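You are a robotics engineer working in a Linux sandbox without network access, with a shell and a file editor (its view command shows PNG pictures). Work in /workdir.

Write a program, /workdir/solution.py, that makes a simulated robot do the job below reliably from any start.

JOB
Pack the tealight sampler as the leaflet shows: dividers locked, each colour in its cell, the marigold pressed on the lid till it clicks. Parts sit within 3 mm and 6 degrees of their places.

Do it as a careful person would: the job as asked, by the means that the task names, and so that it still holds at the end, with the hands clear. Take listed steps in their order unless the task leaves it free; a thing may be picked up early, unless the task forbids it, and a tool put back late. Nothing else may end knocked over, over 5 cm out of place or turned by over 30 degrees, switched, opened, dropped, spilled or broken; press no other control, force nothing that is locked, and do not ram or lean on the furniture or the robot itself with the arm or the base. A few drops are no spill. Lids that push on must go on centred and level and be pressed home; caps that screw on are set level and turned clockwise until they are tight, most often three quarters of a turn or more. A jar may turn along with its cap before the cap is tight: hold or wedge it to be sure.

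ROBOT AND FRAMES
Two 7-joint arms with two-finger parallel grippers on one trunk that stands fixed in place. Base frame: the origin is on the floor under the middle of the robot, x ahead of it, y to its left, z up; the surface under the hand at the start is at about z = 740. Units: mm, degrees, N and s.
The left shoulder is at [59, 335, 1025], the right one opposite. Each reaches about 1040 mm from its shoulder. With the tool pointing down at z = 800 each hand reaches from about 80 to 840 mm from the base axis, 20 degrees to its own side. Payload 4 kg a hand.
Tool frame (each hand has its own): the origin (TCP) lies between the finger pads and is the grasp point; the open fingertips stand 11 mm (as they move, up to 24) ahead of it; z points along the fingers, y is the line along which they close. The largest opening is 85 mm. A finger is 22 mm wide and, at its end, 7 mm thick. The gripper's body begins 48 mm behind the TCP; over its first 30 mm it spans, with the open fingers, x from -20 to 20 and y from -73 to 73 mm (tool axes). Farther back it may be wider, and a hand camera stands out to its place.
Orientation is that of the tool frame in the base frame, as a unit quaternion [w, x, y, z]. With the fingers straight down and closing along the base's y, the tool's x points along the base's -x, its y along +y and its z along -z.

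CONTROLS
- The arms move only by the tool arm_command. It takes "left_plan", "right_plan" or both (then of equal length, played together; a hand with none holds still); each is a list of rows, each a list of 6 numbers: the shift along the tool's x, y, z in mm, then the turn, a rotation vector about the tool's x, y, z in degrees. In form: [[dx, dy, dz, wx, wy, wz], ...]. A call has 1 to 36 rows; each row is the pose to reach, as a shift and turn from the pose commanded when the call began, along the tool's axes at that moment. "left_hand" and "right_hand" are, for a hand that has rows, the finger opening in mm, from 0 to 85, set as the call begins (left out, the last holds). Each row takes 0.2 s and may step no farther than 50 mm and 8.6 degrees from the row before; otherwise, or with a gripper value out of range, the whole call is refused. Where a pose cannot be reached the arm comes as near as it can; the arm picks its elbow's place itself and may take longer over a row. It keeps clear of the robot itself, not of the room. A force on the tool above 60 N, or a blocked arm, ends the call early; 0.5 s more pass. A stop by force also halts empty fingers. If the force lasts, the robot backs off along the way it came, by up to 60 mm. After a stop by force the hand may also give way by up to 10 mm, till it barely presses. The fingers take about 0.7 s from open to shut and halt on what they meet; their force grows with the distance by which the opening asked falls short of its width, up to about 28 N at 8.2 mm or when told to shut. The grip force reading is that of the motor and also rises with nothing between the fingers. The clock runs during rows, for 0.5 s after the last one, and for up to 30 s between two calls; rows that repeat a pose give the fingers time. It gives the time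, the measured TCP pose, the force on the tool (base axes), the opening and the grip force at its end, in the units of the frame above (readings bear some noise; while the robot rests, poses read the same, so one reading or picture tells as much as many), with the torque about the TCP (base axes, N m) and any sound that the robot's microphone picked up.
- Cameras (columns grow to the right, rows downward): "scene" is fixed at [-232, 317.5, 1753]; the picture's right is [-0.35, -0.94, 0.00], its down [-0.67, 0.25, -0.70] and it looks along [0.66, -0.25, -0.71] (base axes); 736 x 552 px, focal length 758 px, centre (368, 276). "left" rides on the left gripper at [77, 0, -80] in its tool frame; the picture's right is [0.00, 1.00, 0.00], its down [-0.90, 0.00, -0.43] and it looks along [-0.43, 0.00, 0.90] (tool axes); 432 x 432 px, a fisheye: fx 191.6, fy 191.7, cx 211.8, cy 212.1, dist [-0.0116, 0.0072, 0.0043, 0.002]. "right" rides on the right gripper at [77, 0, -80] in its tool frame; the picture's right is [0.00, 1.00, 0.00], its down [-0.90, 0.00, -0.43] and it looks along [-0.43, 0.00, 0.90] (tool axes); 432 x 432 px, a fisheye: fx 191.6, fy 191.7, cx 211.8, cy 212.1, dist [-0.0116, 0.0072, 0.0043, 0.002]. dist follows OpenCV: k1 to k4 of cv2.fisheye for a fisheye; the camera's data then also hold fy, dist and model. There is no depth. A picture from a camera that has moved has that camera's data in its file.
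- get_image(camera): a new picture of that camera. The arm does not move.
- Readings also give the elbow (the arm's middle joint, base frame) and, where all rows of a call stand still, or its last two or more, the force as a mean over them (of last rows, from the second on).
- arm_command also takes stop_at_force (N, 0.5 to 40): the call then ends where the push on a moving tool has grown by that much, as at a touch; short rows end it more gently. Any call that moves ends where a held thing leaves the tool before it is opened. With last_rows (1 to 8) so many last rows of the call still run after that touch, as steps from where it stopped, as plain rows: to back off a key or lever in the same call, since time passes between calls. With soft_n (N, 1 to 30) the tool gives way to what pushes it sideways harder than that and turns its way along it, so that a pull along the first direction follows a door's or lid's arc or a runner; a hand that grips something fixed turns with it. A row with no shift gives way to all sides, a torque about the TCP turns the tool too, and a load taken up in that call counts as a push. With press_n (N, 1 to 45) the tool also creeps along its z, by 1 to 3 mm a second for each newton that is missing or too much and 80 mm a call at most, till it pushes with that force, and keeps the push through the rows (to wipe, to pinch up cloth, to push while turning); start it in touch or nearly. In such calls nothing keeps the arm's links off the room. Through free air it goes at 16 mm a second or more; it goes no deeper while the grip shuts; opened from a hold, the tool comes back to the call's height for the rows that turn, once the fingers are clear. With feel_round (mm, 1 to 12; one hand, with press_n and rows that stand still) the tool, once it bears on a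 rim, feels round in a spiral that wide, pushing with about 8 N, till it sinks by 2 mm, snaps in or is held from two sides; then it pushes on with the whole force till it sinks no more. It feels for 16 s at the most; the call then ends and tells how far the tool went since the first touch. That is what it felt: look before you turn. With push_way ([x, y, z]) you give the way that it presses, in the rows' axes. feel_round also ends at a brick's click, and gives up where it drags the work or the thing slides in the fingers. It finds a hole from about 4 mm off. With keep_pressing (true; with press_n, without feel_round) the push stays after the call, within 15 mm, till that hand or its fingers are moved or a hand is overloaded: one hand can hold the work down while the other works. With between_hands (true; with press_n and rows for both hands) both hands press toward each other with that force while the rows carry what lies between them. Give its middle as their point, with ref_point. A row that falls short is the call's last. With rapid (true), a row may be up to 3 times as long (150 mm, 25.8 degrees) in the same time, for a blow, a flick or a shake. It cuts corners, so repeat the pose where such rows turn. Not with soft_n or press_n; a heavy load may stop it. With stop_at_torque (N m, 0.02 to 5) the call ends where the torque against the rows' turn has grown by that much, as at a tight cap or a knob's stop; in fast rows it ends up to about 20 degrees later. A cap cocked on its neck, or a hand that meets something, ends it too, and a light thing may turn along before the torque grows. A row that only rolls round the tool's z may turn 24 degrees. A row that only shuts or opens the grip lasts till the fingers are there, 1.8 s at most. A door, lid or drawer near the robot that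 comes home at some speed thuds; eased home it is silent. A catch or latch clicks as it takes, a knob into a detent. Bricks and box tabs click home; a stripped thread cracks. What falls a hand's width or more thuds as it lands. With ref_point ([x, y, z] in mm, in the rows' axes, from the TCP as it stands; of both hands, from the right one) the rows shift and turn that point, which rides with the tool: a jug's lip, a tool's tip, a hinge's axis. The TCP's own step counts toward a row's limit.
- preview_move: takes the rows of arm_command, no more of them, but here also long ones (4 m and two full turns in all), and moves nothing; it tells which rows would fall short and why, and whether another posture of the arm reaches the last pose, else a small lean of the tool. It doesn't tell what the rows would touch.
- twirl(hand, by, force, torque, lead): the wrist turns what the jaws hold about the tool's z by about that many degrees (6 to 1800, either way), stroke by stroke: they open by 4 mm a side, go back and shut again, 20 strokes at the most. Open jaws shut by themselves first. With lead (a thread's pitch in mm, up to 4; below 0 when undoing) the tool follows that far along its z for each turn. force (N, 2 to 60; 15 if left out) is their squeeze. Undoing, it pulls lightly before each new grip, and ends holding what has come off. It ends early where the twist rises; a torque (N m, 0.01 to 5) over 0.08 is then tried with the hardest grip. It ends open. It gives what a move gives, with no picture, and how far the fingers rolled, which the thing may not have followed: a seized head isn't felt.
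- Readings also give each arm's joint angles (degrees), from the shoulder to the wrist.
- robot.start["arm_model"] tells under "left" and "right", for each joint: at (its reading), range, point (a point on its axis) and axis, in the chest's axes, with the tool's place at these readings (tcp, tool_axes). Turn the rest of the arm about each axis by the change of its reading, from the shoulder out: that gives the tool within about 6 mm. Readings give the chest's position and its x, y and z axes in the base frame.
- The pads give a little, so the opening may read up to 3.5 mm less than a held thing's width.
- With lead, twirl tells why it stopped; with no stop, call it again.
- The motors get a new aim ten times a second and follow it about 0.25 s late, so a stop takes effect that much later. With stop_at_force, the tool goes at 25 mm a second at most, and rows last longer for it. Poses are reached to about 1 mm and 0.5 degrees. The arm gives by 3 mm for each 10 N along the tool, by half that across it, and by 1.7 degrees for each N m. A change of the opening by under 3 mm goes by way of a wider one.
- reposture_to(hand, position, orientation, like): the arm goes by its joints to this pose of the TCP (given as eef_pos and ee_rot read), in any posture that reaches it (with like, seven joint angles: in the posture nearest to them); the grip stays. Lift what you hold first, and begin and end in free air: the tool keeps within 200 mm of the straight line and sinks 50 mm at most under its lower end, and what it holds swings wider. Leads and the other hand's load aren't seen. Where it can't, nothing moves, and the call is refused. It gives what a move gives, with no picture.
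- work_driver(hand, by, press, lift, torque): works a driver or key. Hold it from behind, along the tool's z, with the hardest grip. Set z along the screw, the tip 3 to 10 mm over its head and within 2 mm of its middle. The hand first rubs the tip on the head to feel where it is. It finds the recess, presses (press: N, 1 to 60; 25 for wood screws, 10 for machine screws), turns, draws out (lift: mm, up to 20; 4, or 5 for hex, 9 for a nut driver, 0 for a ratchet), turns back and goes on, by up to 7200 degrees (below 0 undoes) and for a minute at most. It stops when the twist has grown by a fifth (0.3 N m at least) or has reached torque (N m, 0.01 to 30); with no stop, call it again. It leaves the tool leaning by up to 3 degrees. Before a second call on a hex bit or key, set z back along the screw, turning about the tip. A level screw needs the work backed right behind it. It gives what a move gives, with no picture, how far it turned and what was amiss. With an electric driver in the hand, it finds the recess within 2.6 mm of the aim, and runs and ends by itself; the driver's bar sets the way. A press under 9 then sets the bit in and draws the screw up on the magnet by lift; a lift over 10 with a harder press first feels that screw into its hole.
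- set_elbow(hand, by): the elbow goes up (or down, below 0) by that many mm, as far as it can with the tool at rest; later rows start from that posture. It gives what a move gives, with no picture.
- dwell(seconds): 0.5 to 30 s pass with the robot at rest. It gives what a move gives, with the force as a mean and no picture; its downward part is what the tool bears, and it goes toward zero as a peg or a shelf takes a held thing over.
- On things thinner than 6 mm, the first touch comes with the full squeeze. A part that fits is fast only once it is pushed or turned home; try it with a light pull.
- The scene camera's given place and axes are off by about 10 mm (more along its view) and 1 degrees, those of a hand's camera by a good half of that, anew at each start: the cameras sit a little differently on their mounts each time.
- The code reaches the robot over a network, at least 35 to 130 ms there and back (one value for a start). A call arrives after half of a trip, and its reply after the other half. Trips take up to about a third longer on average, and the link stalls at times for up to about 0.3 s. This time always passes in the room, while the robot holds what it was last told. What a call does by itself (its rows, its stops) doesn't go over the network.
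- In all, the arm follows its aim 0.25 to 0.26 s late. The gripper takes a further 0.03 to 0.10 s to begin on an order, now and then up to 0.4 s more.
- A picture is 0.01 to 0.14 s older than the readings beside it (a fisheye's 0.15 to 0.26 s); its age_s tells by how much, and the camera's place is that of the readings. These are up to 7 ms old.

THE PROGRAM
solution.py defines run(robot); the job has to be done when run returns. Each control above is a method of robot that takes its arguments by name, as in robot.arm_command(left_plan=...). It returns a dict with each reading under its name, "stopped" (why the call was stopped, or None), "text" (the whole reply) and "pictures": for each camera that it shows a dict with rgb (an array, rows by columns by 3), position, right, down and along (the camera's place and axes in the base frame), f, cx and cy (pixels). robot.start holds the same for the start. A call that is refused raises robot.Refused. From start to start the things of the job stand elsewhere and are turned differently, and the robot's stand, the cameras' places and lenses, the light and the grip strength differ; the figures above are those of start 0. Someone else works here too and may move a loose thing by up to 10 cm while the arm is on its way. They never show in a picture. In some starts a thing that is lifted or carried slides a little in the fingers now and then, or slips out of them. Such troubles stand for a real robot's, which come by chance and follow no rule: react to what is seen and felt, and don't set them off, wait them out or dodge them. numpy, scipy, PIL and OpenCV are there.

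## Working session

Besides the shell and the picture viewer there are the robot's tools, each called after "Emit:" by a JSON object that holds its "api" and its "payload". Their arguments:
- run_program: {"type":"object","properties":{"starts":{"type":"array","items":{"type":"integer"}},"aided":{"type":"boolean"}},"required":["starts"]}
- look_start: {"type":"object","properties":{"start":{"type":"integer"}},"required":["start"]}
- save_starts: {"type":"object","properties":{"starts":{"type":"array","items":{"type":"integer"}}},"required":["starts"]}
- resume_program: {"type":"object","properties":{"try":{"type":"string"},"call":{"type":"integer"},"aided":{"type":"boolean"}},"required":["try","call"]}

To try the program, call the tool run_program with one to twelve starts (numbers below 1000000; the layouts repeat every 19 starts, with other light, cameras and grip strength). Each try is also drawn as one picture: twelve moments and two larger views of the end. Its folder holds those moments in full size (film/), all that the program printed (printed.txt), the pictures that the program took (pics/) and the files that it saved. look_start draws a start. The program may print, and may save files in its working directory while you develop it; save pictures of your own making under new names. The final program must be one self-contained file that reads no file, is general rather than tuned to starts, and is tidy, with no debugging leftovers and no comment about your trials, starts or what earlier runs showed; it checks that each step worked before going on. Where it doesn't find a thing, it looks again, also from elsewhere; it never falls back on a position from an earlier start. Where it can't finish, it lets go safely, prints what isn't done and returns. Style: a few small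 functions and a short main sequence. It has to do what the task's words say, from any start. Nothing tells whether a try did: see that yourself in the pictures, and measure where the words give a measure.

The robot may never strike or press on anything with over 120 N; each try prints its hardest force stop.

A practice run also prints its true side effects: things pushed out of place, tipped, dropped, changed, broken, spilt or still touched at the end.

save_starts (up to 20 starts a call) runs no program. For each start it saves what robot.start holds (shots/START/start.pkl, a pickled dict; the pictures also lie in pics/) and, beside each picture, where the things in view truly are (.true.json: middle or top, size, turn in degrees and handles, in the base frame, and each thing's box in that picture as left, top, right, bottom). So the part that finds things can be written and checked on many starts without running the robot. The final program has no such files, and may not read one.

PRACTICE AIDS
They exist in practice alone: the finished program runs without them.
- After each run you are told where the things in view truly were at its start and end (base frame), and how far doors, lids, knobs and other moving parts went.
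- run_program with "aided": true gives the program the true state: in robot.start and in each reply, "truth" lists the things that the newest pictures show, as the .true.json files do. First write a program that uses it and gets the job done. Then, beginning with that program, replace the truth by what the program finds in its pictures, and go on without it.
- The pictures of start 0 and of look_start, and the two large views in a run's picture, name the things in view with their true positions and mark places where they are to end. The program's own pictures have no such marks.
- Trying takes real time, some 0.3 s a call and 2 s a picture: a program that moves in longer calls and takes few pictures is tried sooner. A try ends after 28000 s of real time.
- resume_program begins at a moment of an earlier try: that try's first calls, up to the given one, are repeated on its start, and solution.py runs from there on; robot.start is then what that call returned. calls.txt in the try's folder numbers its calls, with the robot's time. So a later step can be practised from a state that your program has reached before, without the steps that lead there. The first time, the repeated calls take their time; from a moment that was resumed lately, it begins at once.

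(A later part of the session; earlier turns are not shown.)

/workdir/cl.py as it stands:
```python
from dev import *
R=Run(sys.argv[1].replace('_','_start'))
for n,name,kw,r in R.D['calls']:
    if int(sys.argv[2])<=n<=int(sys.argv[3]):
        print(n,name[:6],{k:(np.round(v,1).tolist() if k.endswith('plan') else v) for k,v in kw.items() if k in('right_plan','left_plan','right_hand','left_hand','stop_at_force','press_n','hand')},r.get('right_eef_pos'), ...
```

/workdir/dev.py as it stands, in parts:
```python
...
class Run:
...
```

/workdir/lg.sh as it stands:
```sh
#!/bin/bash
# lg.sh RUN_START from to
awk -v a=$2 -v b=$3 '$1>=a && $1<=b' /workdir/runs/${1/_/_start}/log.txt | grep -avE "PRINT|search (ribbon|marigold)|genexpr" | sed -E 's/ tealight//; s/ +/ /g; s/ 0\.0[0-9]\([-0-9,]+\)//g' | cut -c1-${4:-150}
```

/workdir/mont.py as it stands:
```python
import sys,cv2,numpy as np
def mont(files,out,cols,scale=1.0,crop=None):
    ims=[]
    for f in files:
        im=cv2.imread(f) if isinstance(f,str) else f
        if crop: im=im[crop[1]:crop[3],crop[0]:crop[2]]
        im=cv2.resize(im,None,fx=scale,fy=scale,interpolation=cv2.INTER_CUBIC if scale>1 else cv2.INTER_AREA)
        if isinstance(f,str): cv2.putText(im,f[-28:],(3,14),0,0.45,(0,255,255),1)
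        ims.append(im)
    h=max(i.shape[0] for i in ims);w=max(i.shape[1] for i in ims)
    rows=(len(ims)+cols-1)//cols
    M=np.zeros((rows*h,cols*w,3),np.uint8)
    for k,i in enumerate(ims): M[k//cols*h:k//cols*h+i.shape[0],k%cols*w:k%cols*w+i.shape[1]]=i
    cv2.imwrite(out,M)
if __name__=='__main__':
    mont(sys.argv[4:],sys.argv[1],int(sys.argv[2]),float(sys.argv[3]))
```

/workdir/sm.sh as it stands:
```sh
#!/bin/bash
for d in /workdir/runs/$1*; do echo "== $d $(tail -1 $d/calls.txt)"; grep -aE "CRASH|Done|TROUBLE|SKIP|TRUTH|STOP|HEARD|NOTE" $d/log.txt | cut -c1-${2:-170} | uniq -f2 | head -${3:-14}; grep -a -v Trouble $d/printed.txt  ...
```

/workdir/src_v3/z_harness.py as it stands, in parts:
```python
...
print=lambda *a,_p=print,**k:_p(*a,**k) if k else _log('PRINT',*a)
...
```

Emit:
{"api": "run_program", "payload": {"starts": [58,59,60,61,62,63,69,70,71,72,75,67], "aided": true}}

```text
start 58: the program ran to its end; ended at 678 s after 364 calls; force stops 0; side effects: none; picture: runs/036_start58/film.png
truly, at the start (base frame, mm): sampler tray middle [484.0, -515.0, 758.0], turned 78.0 degrees; long divider middle [284.0, -450.0, 760.0], turned -90.0 degrees; long divider middle [324.0, -450.0, 760.0], turned -90.0 degrees; short divider middle [319.0, -623.0, 760.0], turned 0.0 degrees; short divider middle [319.0, -665.0, 760.0], turned 0.0 degrees; short divider middle [319.0, -707.0, 760.0], turned 0.0 degrees; rose tealight middle [221.0, -421.0, 754.0], turned -142.0 degrees; lavender tealight middle [518.0, -287.0, 756.0], turned -94.0 degrees; mint tealight middle [585.0, -182.0, 755.0], turned -119.0 degrees; rose tealight middle [223.0, -85.0, 755.0], turned 26.0 degrees; lavender tealight middle [346.0, -77.0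, 756.0], turned 60.0 degrees; mint tealight middle [585.0, -107.0, 755.0], turned -120.0 degrees; mint tealight middle [299.0, -162.0, 756.0], turned 147.0 degrees; lavender tealight middle [465.0, -64.0, 756.0], turned -21.0 degrees; rose tealight middle [379.0, -306.0, 756.0], turned 1.0 degrees; mint tealight middle [244.0, -579.0, 756.0], turned 154.0 degrees
truly, at the end (base frame, mm): sampler tray middle [485.0, -514.0, 758.0], turned 77.0 degrees; long divider middle [507.0, -519.0, 759.0], turned -103.0 degrees; long divider middle [463.0, -509.0, 759.0], turned -103.0 degrees; short divider middle [485.0, -514.0, 759.0], turned -13.0 degrees; short divider middle [475.0, -558.0, 759.0], turned -13.0 degrees; short divider middle [494.0, -471.0, 759.0], turned -13.0 degrees; rose tealight middle [428.0, -572.0, 759.0], turned -136.0 degrees; lavender tealight middle [437.0, -526.0, 759.0], turned -102.0 degrees; mint tealight middle [479.0, -538.0, 759.0], turned -97.0 degrees; rose tealight middle [545.0, -459.0, 759.0], turned 18.0 degrees; lavender tealight middle [533.0, -501.0, 759.0], turned 54.0 degrees; mint tealight middle [524.0, -547.0, 759.0], turned -127.0 degrees; mint tealight middle [490.0, -494.0, 759.0], turned 141.0 degrees; lavender tealight middle [500.0, -448.0, 759.0], turned -25.0 degrees; rose tealight middle [456.0, -439.0, 759.0], turned -2.0 degrees; mint tealight middle [447.0, -483.0, 759.0], turned 153.0 degrees

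start 59: the program ran to its end; ended at 590 s after 335 calls; force stops 0; side effects: none; picture: runs/036_start59/film.png
truly, at the start (base frame, mm): sampler tray middle [454.0, -450.0, 758.0], turned -90.0 degrees; long divider middle [284.0, -450.0, 760.0], turned -90.0 degrees; long divider middle [324.0, -450.0, 760.0], turned -90.0 degrees; short divider middle [319.0, -623.0, 760.0], turned 0.0 degrees; short divider middle [319.0, -665.0, 760.0], turned 0.0 degrees; short divider middle [319.0, -707.0, 760.0], turned 0.0 degrees; rose tealight middle [577.0, -196.0, 756.0], turned 118.0 degrees; lavender tealight middle [488.0, -261.0, 756.0], turned 69.0 degrees; mint tealight middle [441.0, -166.0, 756.0], turned 102.0 degrees; rose tealight middle [217.0, -344.0, 753.0], turned -141.0 degrees; lavender tealight middle [518.0, -87.0, 756.0], turned -70.0 degrees; mint tealight middle [293.0, -94.0, 756.0], turned 86.0 degrees; mint tealight middle [225.0, -142.0, 756.0], turned -23.0 degrees; lavender tealight middle [325.0, -296.0, 756.0], turned 97.0 degrees; rose tealight middle [326.0, -233.0, 756.0], turned 24.0 degrees; mint tealight middle [232.0, -416.0, 756.0], turned 123.0 degrees
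truly, at the end (base frame, mm): sampler tray middle [454.0, -452.0, 758.0], turned -89.0 degrees; long divider middle [476.0, -451.0, 759.0], turned -89.0 degrees; long divider middle [432.0, -452.0, 759.0], turned -89.0 degrees; short divider middle [454.0, -452.0, 759.0], turned 1.0 degrees; short divider middle [454.0, -497.0, 759.0], turned 1.0 degrees; short divider middle [453.0, -406.0, 759.0], turned 1.0 degrees; rose tealight middle [501.0, -518.0, 759.0], turned 122.0 degrees; lavender tealight middle [455.0, -518.0, 759.0], turned 69.0 degrees; mint tealight middle [454.0, -474.0, 759.0], turned 106.0 degrees; rose tealight middle [412.0, -521.0, 759.0], turned -144.0 degrees; lavender tealight middle [498.0, -429.0, 759.0], turned -71.0 degrees; mint tealight middle [293.0, -94.0, 756.0], turned 86.0 degrees; mint tealight middle [225.0, -142.0, 755.0], turned -22.0 degrees; lavender tealight middle [411.0, -475.0, 759.0], turned 105.0 degrees; rose tealight middle [410.0, -385.0, 759.0], turned 20.0 degrees; mint tealight middle [408.0, -429.0, 759.0], turned 130.0 degrees

start 60: the program ran to its end; ended at 686 s after 359 calls; force stops 0; side effects: none; picture: runs/036_start60/film.png
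truly, at the start (base frame, mm): sampler tray middle [493.0, -414.0, 758.0], turned 6.0 degrees; long divider middle [334.0, -450.0, 760.0], turned -90.0 degrees; long divider middle [374.0, -450.0, 760.0], turned -90.0 degrees; short divider middle [369.0, -623.0, 760.0], turned 0.0 degrees; short divider middle [369.0, -665.0, 760.0], turned 0.0 degrees; short divider middle [369.0, -707.0, 760.0], turned 0.0 degrees; rose tealight middle [274.0, -370.0, 755.0], turned 12.0 degrees; lavender tealight middle [528.0, -160.0, 756.0], turned -173.0 degrees; mint tealight middle [527.0, -76.0, 756.0], turned 44.0 degrees; rose tealight middle [365.0, -287.0, 756.0], turned 120.0 degrees; lavender tealight middle [646.0, -168.0, 753.0], turned -163.0 degrees; mint tealight middle [485.0, -286.0, 756.0], turned 100.0 degrees; mint tealight middle [586.0, -181.0, 756.0], turned -9.0 degrees; lavender tealight middle [274.0, -210.0, 755.0], turned -101.0 degrees; rose tealight middle [606.0, -281.0, 756.0], turned -164.0 degrees; mint tealight middle [285.0, -146.0, 756.0], turned 157.0 degrees
truly, at the end (base frame, mm): sampler tray middle [490.0, -416.0, 758.0], turned 6.0 degrees; long divider middle [493.0, -439.0, 759.0], turned 6.0 degrees; long divider middle [488.0, -394.0, 759.0], turned -174.0 degrees; short divider middle [490.0, -417.0, 759.0], turned -84.0 degrees; short divider middle [446.0, -421.0, 759.0], turned -84.0 degrees; short divider middle [536.0, -412.0, 759.0], turned -84.0 degrees; rose tealight middle [428.0, -467.0, 759.0], turned 8.0 degrees; lavender tealight middle [464.0, -374.0, 759.0], turned -179.0 degrees; mint tealight middle [516.0, -414.0, 759.0], turned 43.0 degrees; rose tealight middle [418.0, -380.0, 759.0], turned 112.0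 degrees; lavender tealight middle [557.0, -408.0, 759.0], turned 153.0 degrees; mint tealight middle [509.0, -369.0, 759.0], turned 95.0 degrees; lavender tealight middle [424.0, -423.0, 759.0], turned -103.0 degrees; rose tealight middle [555.0, -365.0, 759.0], turned -168.0 degrees; mint tealight middle [473.0, -463.0, 759.0], turned 153.0 degrees; lavender tealight middle [518.0, -459.0, 759.0], turned 125.0 degrees

start 61: the program ran to its end; ended at 809 s after 408 calls; force stops 0; side effects: none; picture: runs/036_start61/film.png
truly, at the start (base frame, mm): sampler tray middle [550.0, -429.0, 758.0], turned -94.0 degrees; long divider middle [384.0, -400.0, 760.0], turned -90.0 degrees; long divider middle [424.0, -400.0, 760.0], turned -90.0 degrees; short divider middle [419.0, -573.0, 760.0], turned 0.0 degrees; short divider middle [419.0, -615.0, 760.0], turned 0.0 degrees; short divider middle [419.0, -657.0, 760.0], turned 0.0 degrees; rose tealight middle [603.0, -236.0, 756.0], turned -56.0 degrees; lavender tealight middle [686.0, -108.0, 754.0], turned 30.0 degrees; mint tealight middle [447.0, -13.0, 756.0], turned 115.0 degrees; rose tealight middle [324.0, -133.0, 755.0], turned -179.0 degrees; lavender tealight middle [506.0, -93.0, 756.0], turned 105.0 degrees; mint tealight middle [324.0, -202.0, 755.0], turned 46.0 degrees; mint tealight middle [621.0, -154.0, 756.0], turned -161.0 degrees; lavender tealight middle [515.0, 0.0, 754.0], turned -67.0 degrees; rose tealight middle [349.0, -16.0, 756.0], turned 114.0 degrees; mint tealight middle [323.0, -347.0, 755.0], turned 4.0 degrees
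truly, at the end (base frame, mm): sampler tray middle [547.0, -434.0, 758.0], turned -95.0 degrees; long divider middle [570.0, -436.0, 759.0], turned -95.0 degrees; long divider middle [525.0, -432.0, 759.0], turned -95.0 degrees; short divider middle [547.0, -434.0, 759.0], turned -5.0 degrees; short divider middle [543.0, -479.0, 759.0], turned -5.0 degrees; short divider middle [551.0, -390.0, 759.0], turned -5.0 degrees; lavender tealight middle [553.0, -366.0, 759.0], turned 60.0 degrees; mint tealight middle [590.0, -461.0, 759.0], turned 109.0 degrees; rose tealight middle [586.0, -504.0, 759.0], turned 173.0 degrees; lavender tealight middle [542.0, -501.0, 759.0], turned 111.0 degrees; mint tealight middle [551.0, -412.0, 759.0], turned 39.0 degrees; mint tealight middle [546.0, -456.0, 759.0], turned -159.0 degrees; lavender tealight middle [593.0, -417.0, 759.0], turned -106.0 degrees; rose tealight middle [597.0, -370.0, 759.0], turned 119.0 degrees; mint tealight middle [504.0, -407.0, 759.0], turned 6.0 degrees; lavender tealight middle [502.0, -453.0, 759.0], turned -86.0 degrees

start 62: the program ran to its end; ended at 822 s after 413 calls; force stops 0; side effects: none; picture: runs/036_start62/film.png
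truly, at the start (base frame, mm): sampler tray middle [460.0, -433.0, 758.0], turned 13.0 degrees; long divider middle [284.0, -450.0, 760.0], turned -90.0 degrees; long divider middle [324.0, -450.0, 760.0], turned -90.0 degrees; short divider middle [319.0, -623.0, 760.0], turned 0.0 degrees; short divider middle [319.0, -665.0, 760.0], turned 0.0 degrees; short divider middle [319.0, -707.0, 760.0], turned 0.0 degrees; rose tealight middle [425.0, -218.0, 756.0], turned -4.0 degrees; lavender tealight middle [354.0, -137.0, 756.0], turned 149.0 degrees; mint tealight middle [517.0, -308.0, 756.0], turned -116.0 degrees; rose tealight middle [460.0, -54.0, 755.0], turned 34.0 degrees; lavender tealight middle [448.0, -277.0, 756.0], turned -58.0 degrees; mint tealight middle [530.0, -79.0, 756.0], turned 83.0 degrees; mint tealight middle [648.0, -107.0, 748.0], turned -10.0 degrees; lavender tealight middle [217.0, -333.0, 753.0], turned 125.0 degrees; rose tealight middle [259.0, -88.0, 756.0], turned 61.0 degrees; mint tealight middle [287.0, -319.0, 756.0], turned -18.0 degrees
truly, at the end (base frame, mm): sampler tray middle [456.0, -435.0, 758.0], turned 12.0 degrees; long divider middle [461.0, -457.0, 759.0], turned 12.0 degrees; long divider middle [452.0, -412.0, 759.0], turned 12.0 degrees; short divider middle [457.0, -434.0, 759.0], turned -78.0 degrees; short divider middle [413.0, -444.0, 759.0], turned -78.0 degrees; short divider middle [501.0, -425.0, 759.0], turned -78.0 degrees; rose tealight middle [516.0, -377.0, 759.0], turned 5.0 degrees; lavender tealight middle [521.0, -419.0, 759.0], turned 152.0 degrees; mint tealight middle [469.0, -386.0, 759.0], turned -119.0 degrees; rose tealight middle [531.0, -467.0, 759.0], turned 4.0 degrees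; lavender tealight middle [427.0, -396.0, 759.0], turned -58.0 degrees; mint tealight middle [478.0, -431.0, 759.0], turned 86.0 degrees; mint tealight middle [444.0, -483.0, 759.0], turned -37.0 degrees; lavender tealight middle [392.0, -450.0, 759.0], turned 128.0 degrees; rose tealight middle [400.0, -493.0, 759.0], turned 70.0 degrees; mint tealight middle [435.0, -438.0, 759.0], turned -22.0 degrees

start 63: the program ran to its end; ended at 673 s after 363 calls; force stops 0; side effects: none; picture: runs/036_start63/film.png
truly, at the start (base frame, mm): sampler tray middle [454.0, -400.0, 758.0], turned -90.0 degrees; long divider middle [284.0, -400.0, 760.0], turned -90.0 degrees; long divider middle [324.0, -400.0, 760.0], turned -90.0 degrees; short divider middle [319.0, -573.0, 760.0], turned 0.0 degrees; short divider middle [319.0, -615.0, 760.0], turned 0.0 degrees; short divider middle [319.0, -657.0, 760.0], turned 0.0 degrees; rose tealight middle [569.0, -36.0, 756.0], turned -18.0 degrees; lavender tealight middle [375.0, -192.0, 756.0], turned -164.0 degrees; mint tealight middle [565.0, -147.0, 756.0], turned -180.0 degrees; rose tealight middle [506.0, -237.0, 756.0], turned -86.0 degrees; lavender tealight middle [263.0, -263.0, 756.0], turned -164.0 degrees; mint tealight middle [393.0, -250.0, 756.0], turned -177.0 degrees; mint tealight middle [232.0, -41.0, 756.0], turned 61.0 degrees; lavender tealight middle [557.0, -350.0, 756.0], turned -84.0 degrees; rose tealight middle [455.0, -16.0, 756.0], turned -19.0 degrees; mint tealight middle [318.0, -36.0, 756.0], turned -3.0 degrees
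truly, at the end (base frame, mm): sampler tray middle [451.0, -404.0, 758.0], turned -90.0 degrees; long divider middle [473.0, -404.0, 759.0], turned -90.0 degrees; long divider middle [428.0, -404.0, 759.0], turned -90.0 degrees; short divider middle [451.0, -404.0, 759.0], turned 0.0 degrees; short divider middle [451.0, -449.0, 759.0], turned 0.0 degrees; short divider middle [451.0, -358.0, 759.0], turned -1.0 degrees; rose tealight middle [497.0, -470.0, 759.0], turned 23.0 degrees; lavender tealight middle [451.0, -336.0, 759.0], turned -169.0 degrees; mint tealight middle [452.0, -427.0, 759.0], turned 175.0 degrees; rose tealight middle [406.0, -472.0, 759.0], turned -85.0 degrees; lavender tealight middle [452.0, -470.0, 759.0], turned -166.0 degrees; mint tealight middle [407.0, -381.0, 759.0], turned -176.0 degrees; mint tealight middle [496.0, -425.0, 759.0], turned 64.0 degrees; lavender tealight middle [405.0, -426.0, 759.0], turned -134.0 degrees; rose tealight middle [495.0, -336.0, 759.0], turned -23.0 degrees; mint tealight middle [450.0, -381.0, 759.0], turned 1.0 degrees

start 69: the program ran to its end; ended at 753 s after 397 calls; force stops 0; side effects: none; picture: runs/036_start69/film.png
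truly, at the start (base frame, mm): sampler tray middle [514.0, -357.0, 758.0], turned 3.0 degrees; long divider middle [334.0, -400.0, 760.0], turned -90.0 degrees; long divider middle [374.0, -400.0, 760.0], turned -90.0 degrees; short divider middle [369.0, -573.0, 760.0], turned 0.0 degrees; short divider middle [369.0, -615.0, 760.0], turned 0.0 degrees; short divider middle [369.0, -657.0, 760.0], turned 0.0 degrees; rose tealight middle [637.0, -142.0, 754.0], turned -92.0 degrees; lavender tealight middle [399.0, -1.0, 754.0], turned 134.0 degrees; mint tealight middle [536.0, -200.0, 756.0], turned 8.0 degrees; rose tealight middle [482.0, -33.0, 756.0], turned 105.0 degrees; lavender tealight middle [431.0, -245.0, 756.0], turned 174.0 degrees; mint tealight middle [601.0, -501.0, 756.0], turned -10.0 degrees; mint tealight middle [369.0, -70.0, 756.0], turned 161.0 degrees; lavender tealight middle [285.0, -377.0, 756.0], turned 167.0 degrees; rose tealight middle [284.0, -209.0, 756.0], turned -8.0 degrees; mint tealight middle [344.0, -172.0, 756.0], turned -90.0 degrees
truly, at the end (base frame, mm): sampler tray middle [508.0, -356.0, 758.0], turned 4.0 degrees; long divider middle [510.0, -378.0, 759.0], turned 4.0 degrees; long divider middle [507.0, -333.0, 759.0], turned -176.0 degrees; short divider middle [508.0, -356.0, 759.0], turned -86.0 degrees; short divider middle [463.0, -358.0, 759.0], turned -86.0 degrees; short divider middle [553.0, -353.0, 759.0], turned -86.0 degrees; rose tealight middle [572.0, -306.0, 759.0], turned -158.0 degrees; lavender tealight middle [576.0, -351.0, 759.0], turned 130.0 degrees; mint tealight middle [529.0, -309.0, 759.0], turned 16.0 degrees; rose tealight middle [445.0, -404.0, 759.0], turned 105.0 degrees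; lavender tealight middle [484.0, -312.0, 759.0], turned 173.0 degrees; mint tealight middle [488.0, -357.0, 759.0], turned -8.0 degrees; mint tealight middle [489.0, -402.0, 759.0], turned 166.0 degrees; lavender tealight middle [442.0, -361.0, 759.0], turned 170.0 degrees; rose tealight middle [437.0, -315.0, 759.0], turned -2.0 degrees; mint tealight middle [530.0, -353.0, 759.0], turned -85.0 degrees

start 70: the program ran to its end; ended at 703 s after 370 calls; force stops 0; side effects: none; picture: runs/036_start70/film.png
truly, at the start (base frame, mm): sampler tray middle [479.0, -499.0, 758.0], turned 4.0 degrees; long divider middle [280.0, -450.0, 760.0], turned -90.0 degrees; long divider middle [320.0, -451.0, 760.0], turned -90.0 degrees; short divider middle [314.0, -624.0, 760.0], turned 0.0 degrees; short divider middle [313.0, -666.0, 760.0], turned 0.0 degrees; short divider middle [313.0, -708.0, 760.0], turned 0.0 degrees; rose tealight middle [379.0, -100.0, 756.0], turned -169.0 degrees; lavender tealight middle [513.0, -379.0, 756.0], turned 168.0 degrees; mint tealight middle [446.0, -63.0, 756.0], turned 90.0 degrees; rose tealight middle [428.0, -168.0, 756.0], turned 171.0 degrees; lavender tealight middle [506.0, -219.0, 756.0], turned -147.0 degrees; mint tealight middle [223.0, -148.0, 755.0], turned -148.0 degrees; mint tealight middle [529.0, -71.0, 756.0], turned -17.0 degrees; lavender tealight middle [380.0, -339.0, 756.0], turned 68.0 degrees; rose tealight middle [271.0, -84.0, 756.0], turned 27.0 degrees; mint tealight middle [304.0, -578.0, 756.0], turned 163.0 degrees
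truly, at the end (base frame, mm): sampler tray middle [474.0, -500.0, 758.0], turned 3.0 degrees; long divider middle [476.0, -522.0, 759.0], turned 3.0 degrees; long divider middle [473.0, -477.0, 759.0], turned 3.0 degrees; short divider middle [474.0, -500.0, 759.0], turned -87.0 degrees; short divider middle [430.0, -502.0, 759.0], turned -87.0 degrees; short divider middle [520.0, -498.0, 759.0], turned -87.0 degrees; rose tealight middle [410.0, -548.0, 759.0], turned -162.0 degrees; lavender tealight middle [451.0, -456.0, 759.0], turned 175.0 degrees; mint tealight middle [455.0, -545.0, 759.0], turned 92.0 degrees; rose tealight middle [539.0, -452.0, 759.0], turned 175.0 degrees; lavender tealight middle [543.0, -497.0, 759.0], turned -140.0 degrees; mint tealight middle [453.0, -503.0, 759.0], turned -158.0 degrees; mint tealight middle [496.0, -498.0, 759.0], turned -13.0 degrees; lavender tealight middle [406.0, -503.0, 759.0], turned 72.0 degrees; rose tealight middle [545.0, -541.0, 759.0], turned 32.0 degrees; mint tealight middle [495.0, -454.0, 759.0], turned 166.0 degrees

start 71: the program ran to its end; ended at 671 s after 359 calls; force stops 0; side effects: none; picture: runs/036_start71/film.png
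truly, at the start (base frame, mm): sampler tray middle [466.0, -478.0, 758.0], turned 66.0 degrees; long divider middle [284.0, -450.0, 760.0], turned -90.0 degrees; long divider middle [324.0, -450.0, 760.0], turned -90.0 degrees; short divider middle [319.0, -623.0, 760.0], turned 0.0 degrees; short divider middle [319.0, -665.0, 760.0], turned 0.0 degrees; short divider middle [319.0, -707.0, 760.0], turned 0.0 degrees; rose tealight middle [530.0, -220.0, 756.0], turned -79.0 degrees; lavender tealight middle [591.0, -120.0, 753.0], turned 11.0 degrees; mint tealight middle [590.0, -192.0, 753.0], turned -81.0 degrees; rose tealight middle [529.0, -165.0, 756.0], turned 178.0 degrees; lavender tealight middle [354.0, -191.0, 756.0], turned 142.0 degrees; mint tealight middle [430.0, -238.0, 756.0], turned -75.0 degrees; mint tealight middle [287.0, -83.0, 756.0], turned -177.0 degrees; lavender tealight middle [224.0, -533.0, 755.0], turned -18.0 degrees; rose tealight middle [230.0, -294.0, 756.0], turned -128.0 degrees; mint tealight middle [462.0, -94.0, 756.0], turned -43.0 degrees
truly, at the end (base frame, mm): sampler tray middle [465.0, -482.0, 758.0], turned 67.0 degrees; long divider middle [486.0, -490.0, 759.0], turned -113.0 degrees; long divider middle [444.0, -472.0, 759.0], turned -113.0 degrees; short divider middle [465.0, -481.0, 759.0], turned -23.0 degrees; short divider middle [447.0, -523.0, 759.0], turned -23.0 degrees; rose tealight middle [450.0, -402.0, 759.0], turned -75.0 degrees; lavender tealight middle [492.0, -420.0, 759.0], turned 8.0 degrees; mint tealight middle [458.0, -500.0, 759.0], turned -72.0 degrees; rose tealight middle [482.0, -561.0, 759.0], turned 173.0 degrees; lavender tealight middle [441.0, -544.0, 759.0], turned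 142.0 degrees; mint tealight middle [433.0, -443.0, 759.0], turned -80.0 degrees; mint tealight middle [498.0, -520.0, 759.0], turned -176.0 degrees; lavender tealight middle [415.0, -486.0, 759.0], turned -24.0 degrees; rose tealight middle [399.0, -527.0, 759.0], turned -132.0 degrees; mint tealight middle [475.0, -461.0, 759.0], turned -47.0 degrees; lavender tealight middle [516.0, -478.0, 759.0], turned 54.0 degrees

start 72: the program ran to its end; ended at 689 s after 362 calls; force stops 0; side effects: none; picture: runs/036_start72/film.png
truly, at the start (base frame, mm): sampler tray middle [509.0, -433.0, 758.0], turned 6.0 degrees; long divider middle [334.0, -450.0, 760.0], turned -90.0 degrees; long divider middle [374.0, -450.0, 760.0], turned -90.0 degrees; short divider middle [369.0, -623.0, 760.0], turned 0.0 degrees; short divider middle [369.0, -665.0, 760.0], turned 0.0 degrees; short divider middle [369.0, -707.0, 760.0], turned 0.0 degrees; rose tealight middle [638.0, -174.0, 754.0], turned 75.0 degrees; lavender tealight middle [322.0, -53.0, 754.0], turned 77.0 degrees; mint tealight middle [551.0, -143.0, 756.0], turned 67.0 degrees; rose tealight middle [477.0, -54.0, 755.0], turned 167.0 degrees; lavender tealight middle [409.0, -150.0, 756.0], turned -119.0 degrees; mint tealight middle [570.0, -69.0, 756.0], turned 100.0 degrees; mint tealight middle [343.0, -220.0, 756.0], turned -153.0 degrees; lavender tealight middle [388.0, -89.0, 756.0], turned -166.0 degrees; rose tealight middle [272.0, -144.0, 754.0], turned -169.0 degrees; mint tealight middle [295.0, -283.0, 756.0], turned -2.0 degrees
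truly, at the end (base frame, mm): sampler tray middle [502.0, -438.0, 758.0], turned 6.0 degrees; long divider middle [504.0, -460.0, 759.0], turned 6.0 degrees; long divider middle [500.0, -415.0, 759.0], turned -174.0 degrees; short divider middle [502.0, -438.0, 759.0], turned -84.0 degrees; short divider middle [457.0, -443.0, 759.0], turned -84.0 degrees; short divider middle [547.0, -433.0, 759.0], turned -85.0 degrees; rose tealight middle [564.0, -385.0, 759.0], turned 74.0 degrees; lavender tealight middle [529.0, -479.0, 759.0], turned 45.0 degrees; mint tealight middle [520.0, -391.0, 759.0], turned 65.0 degrees; rose tealight middle [572.0, -474.0, 759.0], turned 135.0 degrees; lavender tealight middle [435.0, -444.0, 759.0], turned -121.0 degrees; mint tealight middle [484.0, -484.0, 759.0], turned 96.0 degrees; mint tealight middle [525.0, -436.0, 759.0], turned -161.0 degrees; lavender tealight middle [569.0, -431.0, 759.0], turned -170.0 degrees; rose tealight middle [441.0, -489.0, 759.0], turned -164.0 degrees; mint tealight middle [480.0, -438.0, 759.0], turned -2.0 degrees

start 75: the program ran to its end; ended at 644 s after 355 calls; force stops 0; side effects: none; picture: runs/036_start75/film.png
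truly, at the start (base frame, mm): sampler tray middle [490.0, -477.0, 758.0], turned 97.0 degrees; long divider middle [334.0, -450.0, 760.0], turned -90.0 degrees; long divider middle [374.0, -450.0, 760.0], turned -90.0 degrees; short divider middle [369.0, -623.0, 760.0], turned 0.0 degrees; short divider middle [369.0, -665.0, 760.0], turned 0.0 degrees; short divider middle [369.0, -707.0, 760.0], turned 0.0 degrees; rose tealight middle [583.0, -253.0, 756.0], turned 72.0 degrees; lavender tealight middle [626.0, -85.0, 756.0], turned -91.0 degrees; mint tealight middle [580.0, -152.0, 756.0], turned 94.0 degrees; rose tealight middle [480.0, -312.0, 756.0], turned 79.0 degrees; lavender tealight middle [644.0, -157.0, 753.0], turned 125.0 degrees; mint tealight middle [271.0, -284.0, 754.0], turned 67.0 degrees; mint tealight middle [494.0, -241.0, 756.0], turned -100.0 degrees; lavender tealight middle [275.0, -155.0, 756.0], turned 140.0 degrees; rose tealight middle [346.0, -172.0, 756.0], turned 125.0 degrees; mint tealight middle [513.0, -182.0, 756.0], turned -177.0 degrees
truly, at the end (base frame, mm): sampler tray middle [495.0, -487.0, 758.0], turned 98.0 degrees; long divider middle [517.0, -483.0, 759.0], turned -82.0 degrees; long divider middle [473.0, -490.0, 759.0], turned -82.0 degrees; short divider middle [495.0, -487.0, 759.0], turned 8.0 degrees; short divider middle [501.0, -531.0, 759.0], turned 8.0 degrees; short divider middle [489.0, -442.0, 759.0], turned 8.0 degrees; rose tealight middle [442.0, -427.0, 759.0], turned 72.0 degrees; lavender tealight middle [536.0, -458.0, 759.0], turned -95.0 degrees; mint tealight middle [543.0, -504.0, 759.0], turned 92.0 degrees; rose tealight middle [461.0, -560.0, 759.0], turned 78.0 degrees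; lavender tealight middle [504.0, -554.0, 759.0], turned 131.0 degrees; mint tealight middle [500.0, -510.0, 759.0], turned 65.0 degrees; mint tealight middle [448.0, -471.0, 759.0], turned -100.0 degrees; lavender tealight middle [486.0, -421.0, 759.0], turned 144.0 degrees; rose tealight middle [550.0, -547.0, 759.0], turned 118.0 degrees; mint tealight middle [492.0, -466.0, 759.0], turned -179.0 degrees

start 67: the program ran to its end; ended at 736 s after 386 calls; force stops 0; side effects: none; picture: runs/036_start67/film.png
truly, at the start (base frame, mm): sampler tray middle [504.0, 0.0, 758.0], turned -90.0 degrees; long divider middle [334.0, 0.0, 760.0], turned -90.0 degrees; long divider middle [374.0, 0.0, 760.0], turned -90.0 degrees; short divider middle [369.0, -173.0, 760.0], turned 0.0 degrees; short divider middle [369.0, -215.0, 760.0], turned 0.0 degrees; short divider middle [369.0, -257.0, 760.0], turned 0.0 degrees; rose tealight middle [644.0, 275.0, 753.0], turned 119.0 degrees; lavender tealight middle [466.0, 156.0, 756.0], turned 46.0 degrees; mint tealight middle [400.0, 208.0, 756.0], turned 91.0 degrees; rose tealight middle [363.0, 370.0, 756.0], turned 74.0 degrees; lavender tealight middle [479.0, 288.0, 756.0], turned -23.0 degrees; mint tealight middle [283.0, -9.0, 756.0], turned -100.0 degrees; mint tealight middle [547.0, 150.0, 756.0], turned -107.0 degrees; lavender tealight middle [427.0, 394.0, 756.0], turned 133.0 degrees; rose tealight middle [537.0, 375.0, 756.0], turned -16.0 degrees; mint tealight middle [274.0, -85.0, 755.0], turned -3.0 degrees
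truly, at the end (base frame, mm): sampler tray middle [500.0, -6.0, 758.0], turned -87.0 degrees; long divider middle [523.0, -4.0, 759.0], turned -87.0 degrees; long divider middle [478.0, -6.0, 759.0], turned -87.0 degrees; short divider middle [501.0, -6.0, 759.0], turned 3.0 degrees; short divider middle [502.0, -51.0, 759.0], turned 3.0 degrees; short divider middle [498.0, 40.0, 759.0], turned 3.0 degrees; rose tealight middle [459.0, -75.0, 759.0], turned 53.0 degrees; lavender tealight middle [456.0, -29.0, 759.0], turned 56.0 degrees; mint tealight middle [500.0, 15.0, 759.0], turned 101.0 degrees; rose tealight middle [544.0, 65.0, 759.0], turned 57.0 degrees; lavender tealight middle [500.0, 61.0, 759.0], turned -27.0 degrees; mint tealight middle [502.0, -28.0, 759.0], turned -101.0 degrees; mint tealight middle [457.0, 12.0, 759.0], turned -102.0 degrees; lavender tealight middle [543.0, 21.0, 759.0], turned 169.0 degrees; rose tealight middle [548.0, -71.0, 759.0], turned 3.0 degrees; mint tealight middle [547.0, -25.0, 759.0], turned -2.0 degrees
```

```bash
cd /workdir; ./sm.sh 036 150 12; cat acc.py; python3 acc.py 036
```

```text
== /workdir/runs/036_start58 364 677.9 s get_image
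 360  673    HEARD snap 
 364  678 PRINT Done.
 364  678 NOTE cpu 48 {'t_arm': 793, 't_rep': 5, 't_get': 136, 't_set': 34, 't_dwe': 1}
== /workdir/runs/036_start59 335 590.2 s arm_command
 302  545 NOTE tumbled mint tealight [ 223. -141.  756.] tilt 24 way 175 vs true [-1.9  0.7  1.4] yaw 0.0 tilt 25
 308  559 TROUBLE the arm did not get where it was sent [149  57  60 139   0  31  56]
 313  566 TROUBLE the arm did not get where it was sent [147  56  59 139   3  31  51]
 318  571 TROUBLE the arm did not get where it was sent [147  54  58 139   6  31  48]
 333  588 TROUBLE the arm did not get where it was sent [146  54  58 139   6  32  48]
 333  588 TROUBLE fill_cell [146  54  58 139   6  32  48]
 335  590 NOTE cpu 39 {'t_arm': 625, 't_rep': 6, 't_get': 120, 't_set': 33, 't_dwe': 10}
== /workdir/runs/036_start60 359 686.4 s get_image
 355  681    HEARD snap [-0.3, -0.4, 0.2]
 355  681    STOP stopped in row 6 (right hand): it sank and bears again, or is held from two sides; the commanded pose is now the measured one
 359  686 PRINT Done.
 359  686 NOTE cpu 47 {'t_arm': 784, 't_rep': 5, 't_get': 143, 't_set': 18}
== /workdir/runs/036_start61 408 809.1 s get_image
  32   86    STOP stopped in row 8 (right hand): the held thing left the tool; the commanded pose is now the measured one
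  32   86 TROUBLE the long divider left the fingers [ -1  40   6 100  10  41  84]
  57  151 NOTE found long divider [ 456. -409.  764.   88.    0.] vs true [-0.5  0.2 -0.1] yaw -0.6 tilt 0
 336  664    STOP stopped in row 14 (right hand): the held thing left the tool; the commanded pose is now the measured one
 336  664 TROUBLE the mint tealight left the fingers [  6  43   4  86  -4  51 -14]
 404  802    HEARD snap 
 408  809 PRINT Done.
 408  809 NOTE cpu 99 {'t_arm': 865, 't_rep': 6, 't_get': 169, 't_set': 24, 't_dwe': 2}
== /workdir/runs/036_start62 413 821.7 s get_image
  72  176    STOP stopped in row 10 (right hand): the held thing left the tool; the commanded pose is now the measured one
  72  176 TROUBLE the short divider left the fingers [-26  32  12 110  -9  43  11]
 101  241 NOTE found fallen short divider [ 337. -599.  750.   -5.    1.] vs true [-0.3  0.5  0.4] yaw 0.3 tilt 90
 409  817    HEARD snap 
 413  822 PRINT Done.
 413  822 NOTE cpu 87 {'t_arm': 832, 't_rep': 35, 't_get': 151, 't_set': 42}
== /workdir/runs/036_start63 363 672.9 s get_image
 359  668    HEARD snap 
 363  673 PRINT Done.
 363  673 NOTE cpu 43 {'t_arm': 746, 't_rep': 4, 't_get': 140, 't_set': 27, 't_dwe': 2}
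== /workdir/runs/036_start67 386 735.6 s get_image
  99  231 TROUBLE the short divider does not go into its slot [ 21  32   6 124  -9  30  -8]
 382  730    HEARD snap 
 386  736 PRINT Done.
 386  736 NOTE cpu 49 {'t_arm': 796, 't_rep': 5, 't_get': 148, 't_dwe': 20, 't_set': 19}
== /workdir/runs/036_start69 397 753.2 s get_image
  33   91    STOP stopped in row 22 (right hand): the held thing left the tool; the commanded pose is now the measured one
  33   91 TROUBLE the long divider left the fingers [  9  46  15  88 -10  63  12]
  62  154 NOTE found long divider [ 511. -336.  776.    6.    6.] vs true [-0.   0.7  0.3] yaw 0.2 tilt 6
 393  748    HEARD snap 
 397  753 PRINT Done.
 397  753 NOTE cpu 87 {'t_arm': 779, 't_rep': 5, 't_get': 156, 't_set': 28}
== /workdir/runs/036_start70 370 702.8 s get_image
 366  695    HEARD snap 
 370  703 PRINT Done.
 370  703 NOTE cpu 46 {'t_arm': 806, 't_rep': 6, 't_get': 144, 't_set': 20, 't_dwe': 4}
== /workdir/runs/036_start71 359 671.4 s get_image
 355  666    HEARD snap 
 359  671 PRINT Done.
 359  671 NOTE cpu 46 {'t_arm': 751, 't_rep': 6, 't_get': 137, 't_set': 16, 't_dwe': 4}
== /workdir/runs/036_start72 362 688.6 s get_image
 358  683    HEARD snap 
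 362  688 PRINT Done.
 362  688 NOTE cpu 47 {'t_arm': 787, 't_rep': 5, 't_get': 140, 't_set': 19}
== /workdir/runs/036_start75 355 643.9 s get_image
 351  638    HEARD snap 
 352  640    HEARD pop 
 355  644 PRINT Done.
 355  644 NOTE cpu 46 {'t_arm': 720, 't_rep': 5, 't_get': 143, 't_set': 20, 't_dwe': 2}
from dev import *
allo=[]
for d in sorted(glob.glob(f'runs/{sys.argv[1]}_start*')):
    R=Run(d.split('/')[1])
    best=None
    for n,v in R.V.items():
        tr=v['truth'] or [];T=[t for t in tr if t['name']=='sampler tray']
        if not T: continue
        T=frame(T[0]['centre'])@spin(T[0]['yaw']);P=np.array([t['centre'] for t in tr if 'tealight' in t['name']],float)
        if not len(P): continue
        P=apply(inv(T),P);P=P[(abs(P[:,0])<90)&(abs(P[:,1])<65)&(abs(P[:,2])<4)]
        if best is None or len(P)>=len(best): best=P;bn=n
    C=np.array([c[:3,3] for _,c in CELLS]);e=np.array([p[:2]-C[np.argmin(norm(C[:,:2]-p[:2],axis=1)),:2] for p in best])
    allo+=list(np.c_[best[:,:2],e])
    print(d[-2:],bn,len(best),'max %.1f'%norm(e,axis=1).max(),'mean',e.mean(0),np.sort(norm(e,axis=1))[::-1][:5].round(1))
A=np.array(allo);o=abs(A[:,0])>50;print('outer x',(A[o,2]*np.sign(A[o,0])).mean(),A[o,2].std(),'inner',A[~o,2].std(),'y',A[:,3].std())
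print('outer |x|',np.percentile(abs(A[o,0]),(0,5,25,50,75,95,100)),'inner',np.percentile(abs(A[~o,0]),(0,5,50,95,100)));y=abs(A[:,1]);print('y',np.percentile(y[y>20],(0,5,25,50,75,95,100)))
58 364 10 max 3.1 mean [-0.79 -0.44] [3.1 2.3 1.9 1.5 1.3]
59 305 8 max 2.2 mean [-0.43  0.59] [2.2 2.  1.6 1.5 1.4]
60 359 10 max 3.6 mean [ 1.16 -0.33] [3.6 2.7 1.7 1.5 1.3]
61 408 10 max 2.1 mean [-0.1   0.42] [2.1 1.8 1.7 1.2 1. ]
62 413 10 max 3.3 mean [ 0.89 -0.12] [3.3 2.4 2.2 2.2 2.1]
63 363 10 max 1.8 mean [-0.6  0.1] [1.8 1.8 1.5 1.1 1.1]
67 386 10 max 3.8 mean [-0.31  1.12] [3.8 3.6 2.9 2.3 1.9]
69 397 10 max 2.5 mean [0.85 0.59] [2.5 2.  1.8 1.7 1.5]
70 370 10 max 2.3 mean [0.81 0.02] [2.3 1.8 1.7 1.6 1.3]
71 359 10 max 3.2 mean [ 0.77 -0.87] [3.2 2.4 2.1 1.9 1.2]
72 362 10 max 2.5 mean [0.1 0.9] [2.5 2.4 1.6 1.4 1.3]
75 355 10 max 2.0 mean [-0.42 -0.52] [2.  1.3 1.2 1.2 1.1]
outer x -0.15423301321503402 1.0271112911392393 inner 1.2434709910437403 y 1.0891220506678048
outer |x| [65.72 66.   66.61 67.26 68.   69.12 70.75] inner [19.3  20.26 22.23 24.23 26.07]
y [42.   43.15 44.02 44.57 45.19 46.15 47.66]
```

```bash
cd /workdir && python3 acc.py 028; python3 - <<'E'
from dev import *
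R=Run('036_start67');n=list(R.V)[-20];print(R.V[n]['truth'][:3])
E
./lg.sh 036_75 335 356; python3 cl.py 036_75 346 355;  ./lg.sh 036_59 285 336
```

```text
38 385 10 max 2.7 mean [-0.21  0.4 ] [2.7 1.9 1.7 1.7 1.5]
41 374 10 max 3.6 mean [0.18 0.12] [3.6 2.6 2.1 1.9 1.7]
43 417 10 max 1.7 mean [0.37 0.15] [1.7 1.7 1.7 1.5 1.5]
44 379 10 max 3.8 mean [0.52 1.13] [3.8 2.8 2.2 1.9 1.7]
45 392 10 max 3.2 mean [0.5  0.64] [3.2 2.  1.6 1.4 1.2]
46 374 10 max 2.5 mean [-0.24  0.58] [2.5 2.1 1.6 1.5 1. ]
47 460 10 max 2.4 mean [ 0.02 -0.06] [2.4 1.8 1.4 1.1 1. ]
48 355 10 max 3.8 mean [-0.43 -0.59] [3.8 2.7 2.5 2.1 1.3]
49 423 10 max 3.3 mean [0.39 0.58] [3.3 2.9 1.5 1.5 1.4]
50 442 10 max 2.7 mean [1.05 0.58] [2.7 2.3 2.1 2.1 2. ]
54 369 10 max 3.0 mean [-0.09 -0.45] [3.  2.6 2.  1.5 1.5]
55 404 10 max 3.9 mean [ 0.95 -1.2 ] [3.9 3.5 3.2 2.4 1.9]
outer x 1.2712873058027259 1.5837358248026756 inner 1.0396173621731064 y 1.0747514124622173
outer |x| [66.2  67.18 68.06 68.79 69.4  70.21 71.03] inner [19.84 20.87 22.71 24.04 25.16]
y [41.52 42.8  43.82 44.52 45.24 46.59 47.59]
[{'name': 'sampler tray', 'centre': [499.0, -6.0, 758.0], 'size': [188.0, 137.0, 21.0], 'yaw': -87.0, 'tilt': 0, 'foot_top_z': [748.0, 769.0]}, {'name': 'long divider', 'centre': [522.0, -5.0, 759.0], 'size': [183.0, 2.0, 16.0], 'yaw': -87.0, 'tilt': 0, 'foot_top_z': [751.0, 767.0]}, {'name': 'long divider', 'centre': [477.0, -7.0, 759.0], 'size': [183.0, 2.0, 16.0], 'yaw': -87.0, 'tilt': 0, 'foot_top_z': [751.0, 767.0]}]
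 338 617 PICK marigold
 338 617 plan lean 0 skew 0 span 543 effort 0.0
 340 621 fit pick marig q0.96 [ 303 -812 755 0 0] d [1.1 1.2] 
 340 621 plan lean 0 skew 0 span 543 effort 0.0
 342 624 fit measure_disc marig q0.94 [ 302 -812 755 0 0] d [-0.4 0.2] 
 342 624 plan lean 0 skew 0 span 542 effort 0.0
 344 627 touch 3 left -2.2 err [ 0.2 0.2 2.2 0.1 -0. -0.1] gap 56.1 q [ 3 86 -3 45 46]
 348 633 fit still_there lid q0.93 [ 495 -486 770 98 0] d [1.3 0.2 0. ] 
 350 637 touch 3 left 1.7 stopped err [-0.7 -0.2 -1.7 -0. -0.1 -0.1] gap 39.6 q [ 5 88 -5 47 6]
 351 638 HEARD snap 
 351 638 FORCE [-4.8, 1.7, 13.7]
 352 640 HEARD pop 
 355 644 NOTE cpu 46 {'t_arm': 720, 't_rep': 5, 't_get': 143, 't_set': 20, 't_dwe': 2}
346 arm_co {'right_plan': [-0.0, -0.0, -18.0, -0.0, -0.0, 0.0]} [303.1, -812.6, 788.8] gap 40.6 F [0.0, -0.5, -0.9] 
347 arm_co {'right_plan': [132.4, -334.7, -18.2, -0.0, 0.0, 1.9]} [543.5, -543.1, 806.5] gap 39.6 F [0.4, -0.3, 0.0] 
348 get_im {} None gap None F None 
349 arm_co {'right_plan': [-0.3, 0.4, -0.3, 0.0, 0.0, 0.0]} [543.2, -543.5, 807.2] gap 39.6 F [-0.4, 0.0, -0.5] 
350 arm_co {'stop_at_force': 3, 'right_plan': [-0.3, 0.2, 16.0, 0.0, 0.0, 0.0]} [541.8, -543.3, 794.9] gap 39.6 F [-0.7, 0.6, 0.1] stopped in row 7 (right hand): the force
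351 arm_co {'press_n': 15, 'right_plan': [0.0, -0.0, 0.0, 0.0, 0.0, 0.0]} [541.8, -543.3, 793.1] gap 39.6 F [-4.8, 1.7, 13.7] 
352 arm_co {'right_hand': 52.0, 'right_plan': [0.0, -0.0, 0.0, -0.0, 0.0, 0.0]} [542.1, -543.3, 792.9] gap 52.1 F [0.8, -0.2, 0.0] 
353 arm_co {'right_plan': [-0.0, -0.1, -23.7, 0.0, -0.0, -0.0]} [541.9, -542.5, 809.1] gap 52.1 F [0.0, -0.4, -0.2] 
354 arm_co {'right_hand': 85.0, 'right_plan': [-141.0, -30.3, -71.6, 0.5, -0.1, -2.0]} [423.3, -460.0, 880.8] gap 85.2 F [0.8, -0.4, 0.0] 
355 get_im {} None gap None F None 
 285 519 fit measure_tray tray q1.00 [ 454 -452 769 91 0] d [ 0. -0. -0.1] vs true [-0.5 0.5 0.7] yaw -0.1 tilt 0 
 285 519 STEP fill_cell 6
 285 519 PICK mint
 285 519 plan lean -15 skew 0 span 314 effort 0.0
 287 523 fit take_tealight mint q0.54 [ 220 -142 763 0 0] d [-2.7 1.1] vs true [-4.6 0.2 0.5] yaw 0.0 tilt 25 
 299 538 blots q 0.80
 302 545 NOTE tumbled mint [ 223. -141. 756.] tilt 24 way 175 vs true [-1.9 0.7 1.4] yaw 0.0 tilt 25
 302 545 plan lean -52 skew 0 span 287 effort 0.3
 305 554 fit measure_disc mint q0.46 [ 220 -141 763 -5 24] d [-0.4 -0.2] vs true [-2.3 0.5 1.2] yaw 0.0 tilt 25 
 305 554 plan lean -7 skew 0 span 294 effort 0.7
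 308 559 TROUBLE the arm did not get where it was sent [149 57 60 139 0 31 56]
 313 566 TROUBLE the arm did not get where it was sent [147 56 59 139 3 31 51]
 318 571 TROUBLE the arm did not get where it was sent [147 54 58 139 6 31 48]
 323 577 TROUBLE the arm did not get where it was sent [147 54 58 139 6 31 48]
 328 583 TROUBLE the arm did not get where it was sent [147 54 58 139 6 31 48]
 333 588 TROUBLE the arm did not get where it was sent [146 54 58 139 6 32 48]
 333 588 TROUBLE fill_cell [146 54 58 139 6 32 48]
 335 590 NOTE cpu 39 {'t_arm': 625, 't_rep': 6, 't_get': 120, 't_set': 33, 't_dwe': 10}
```

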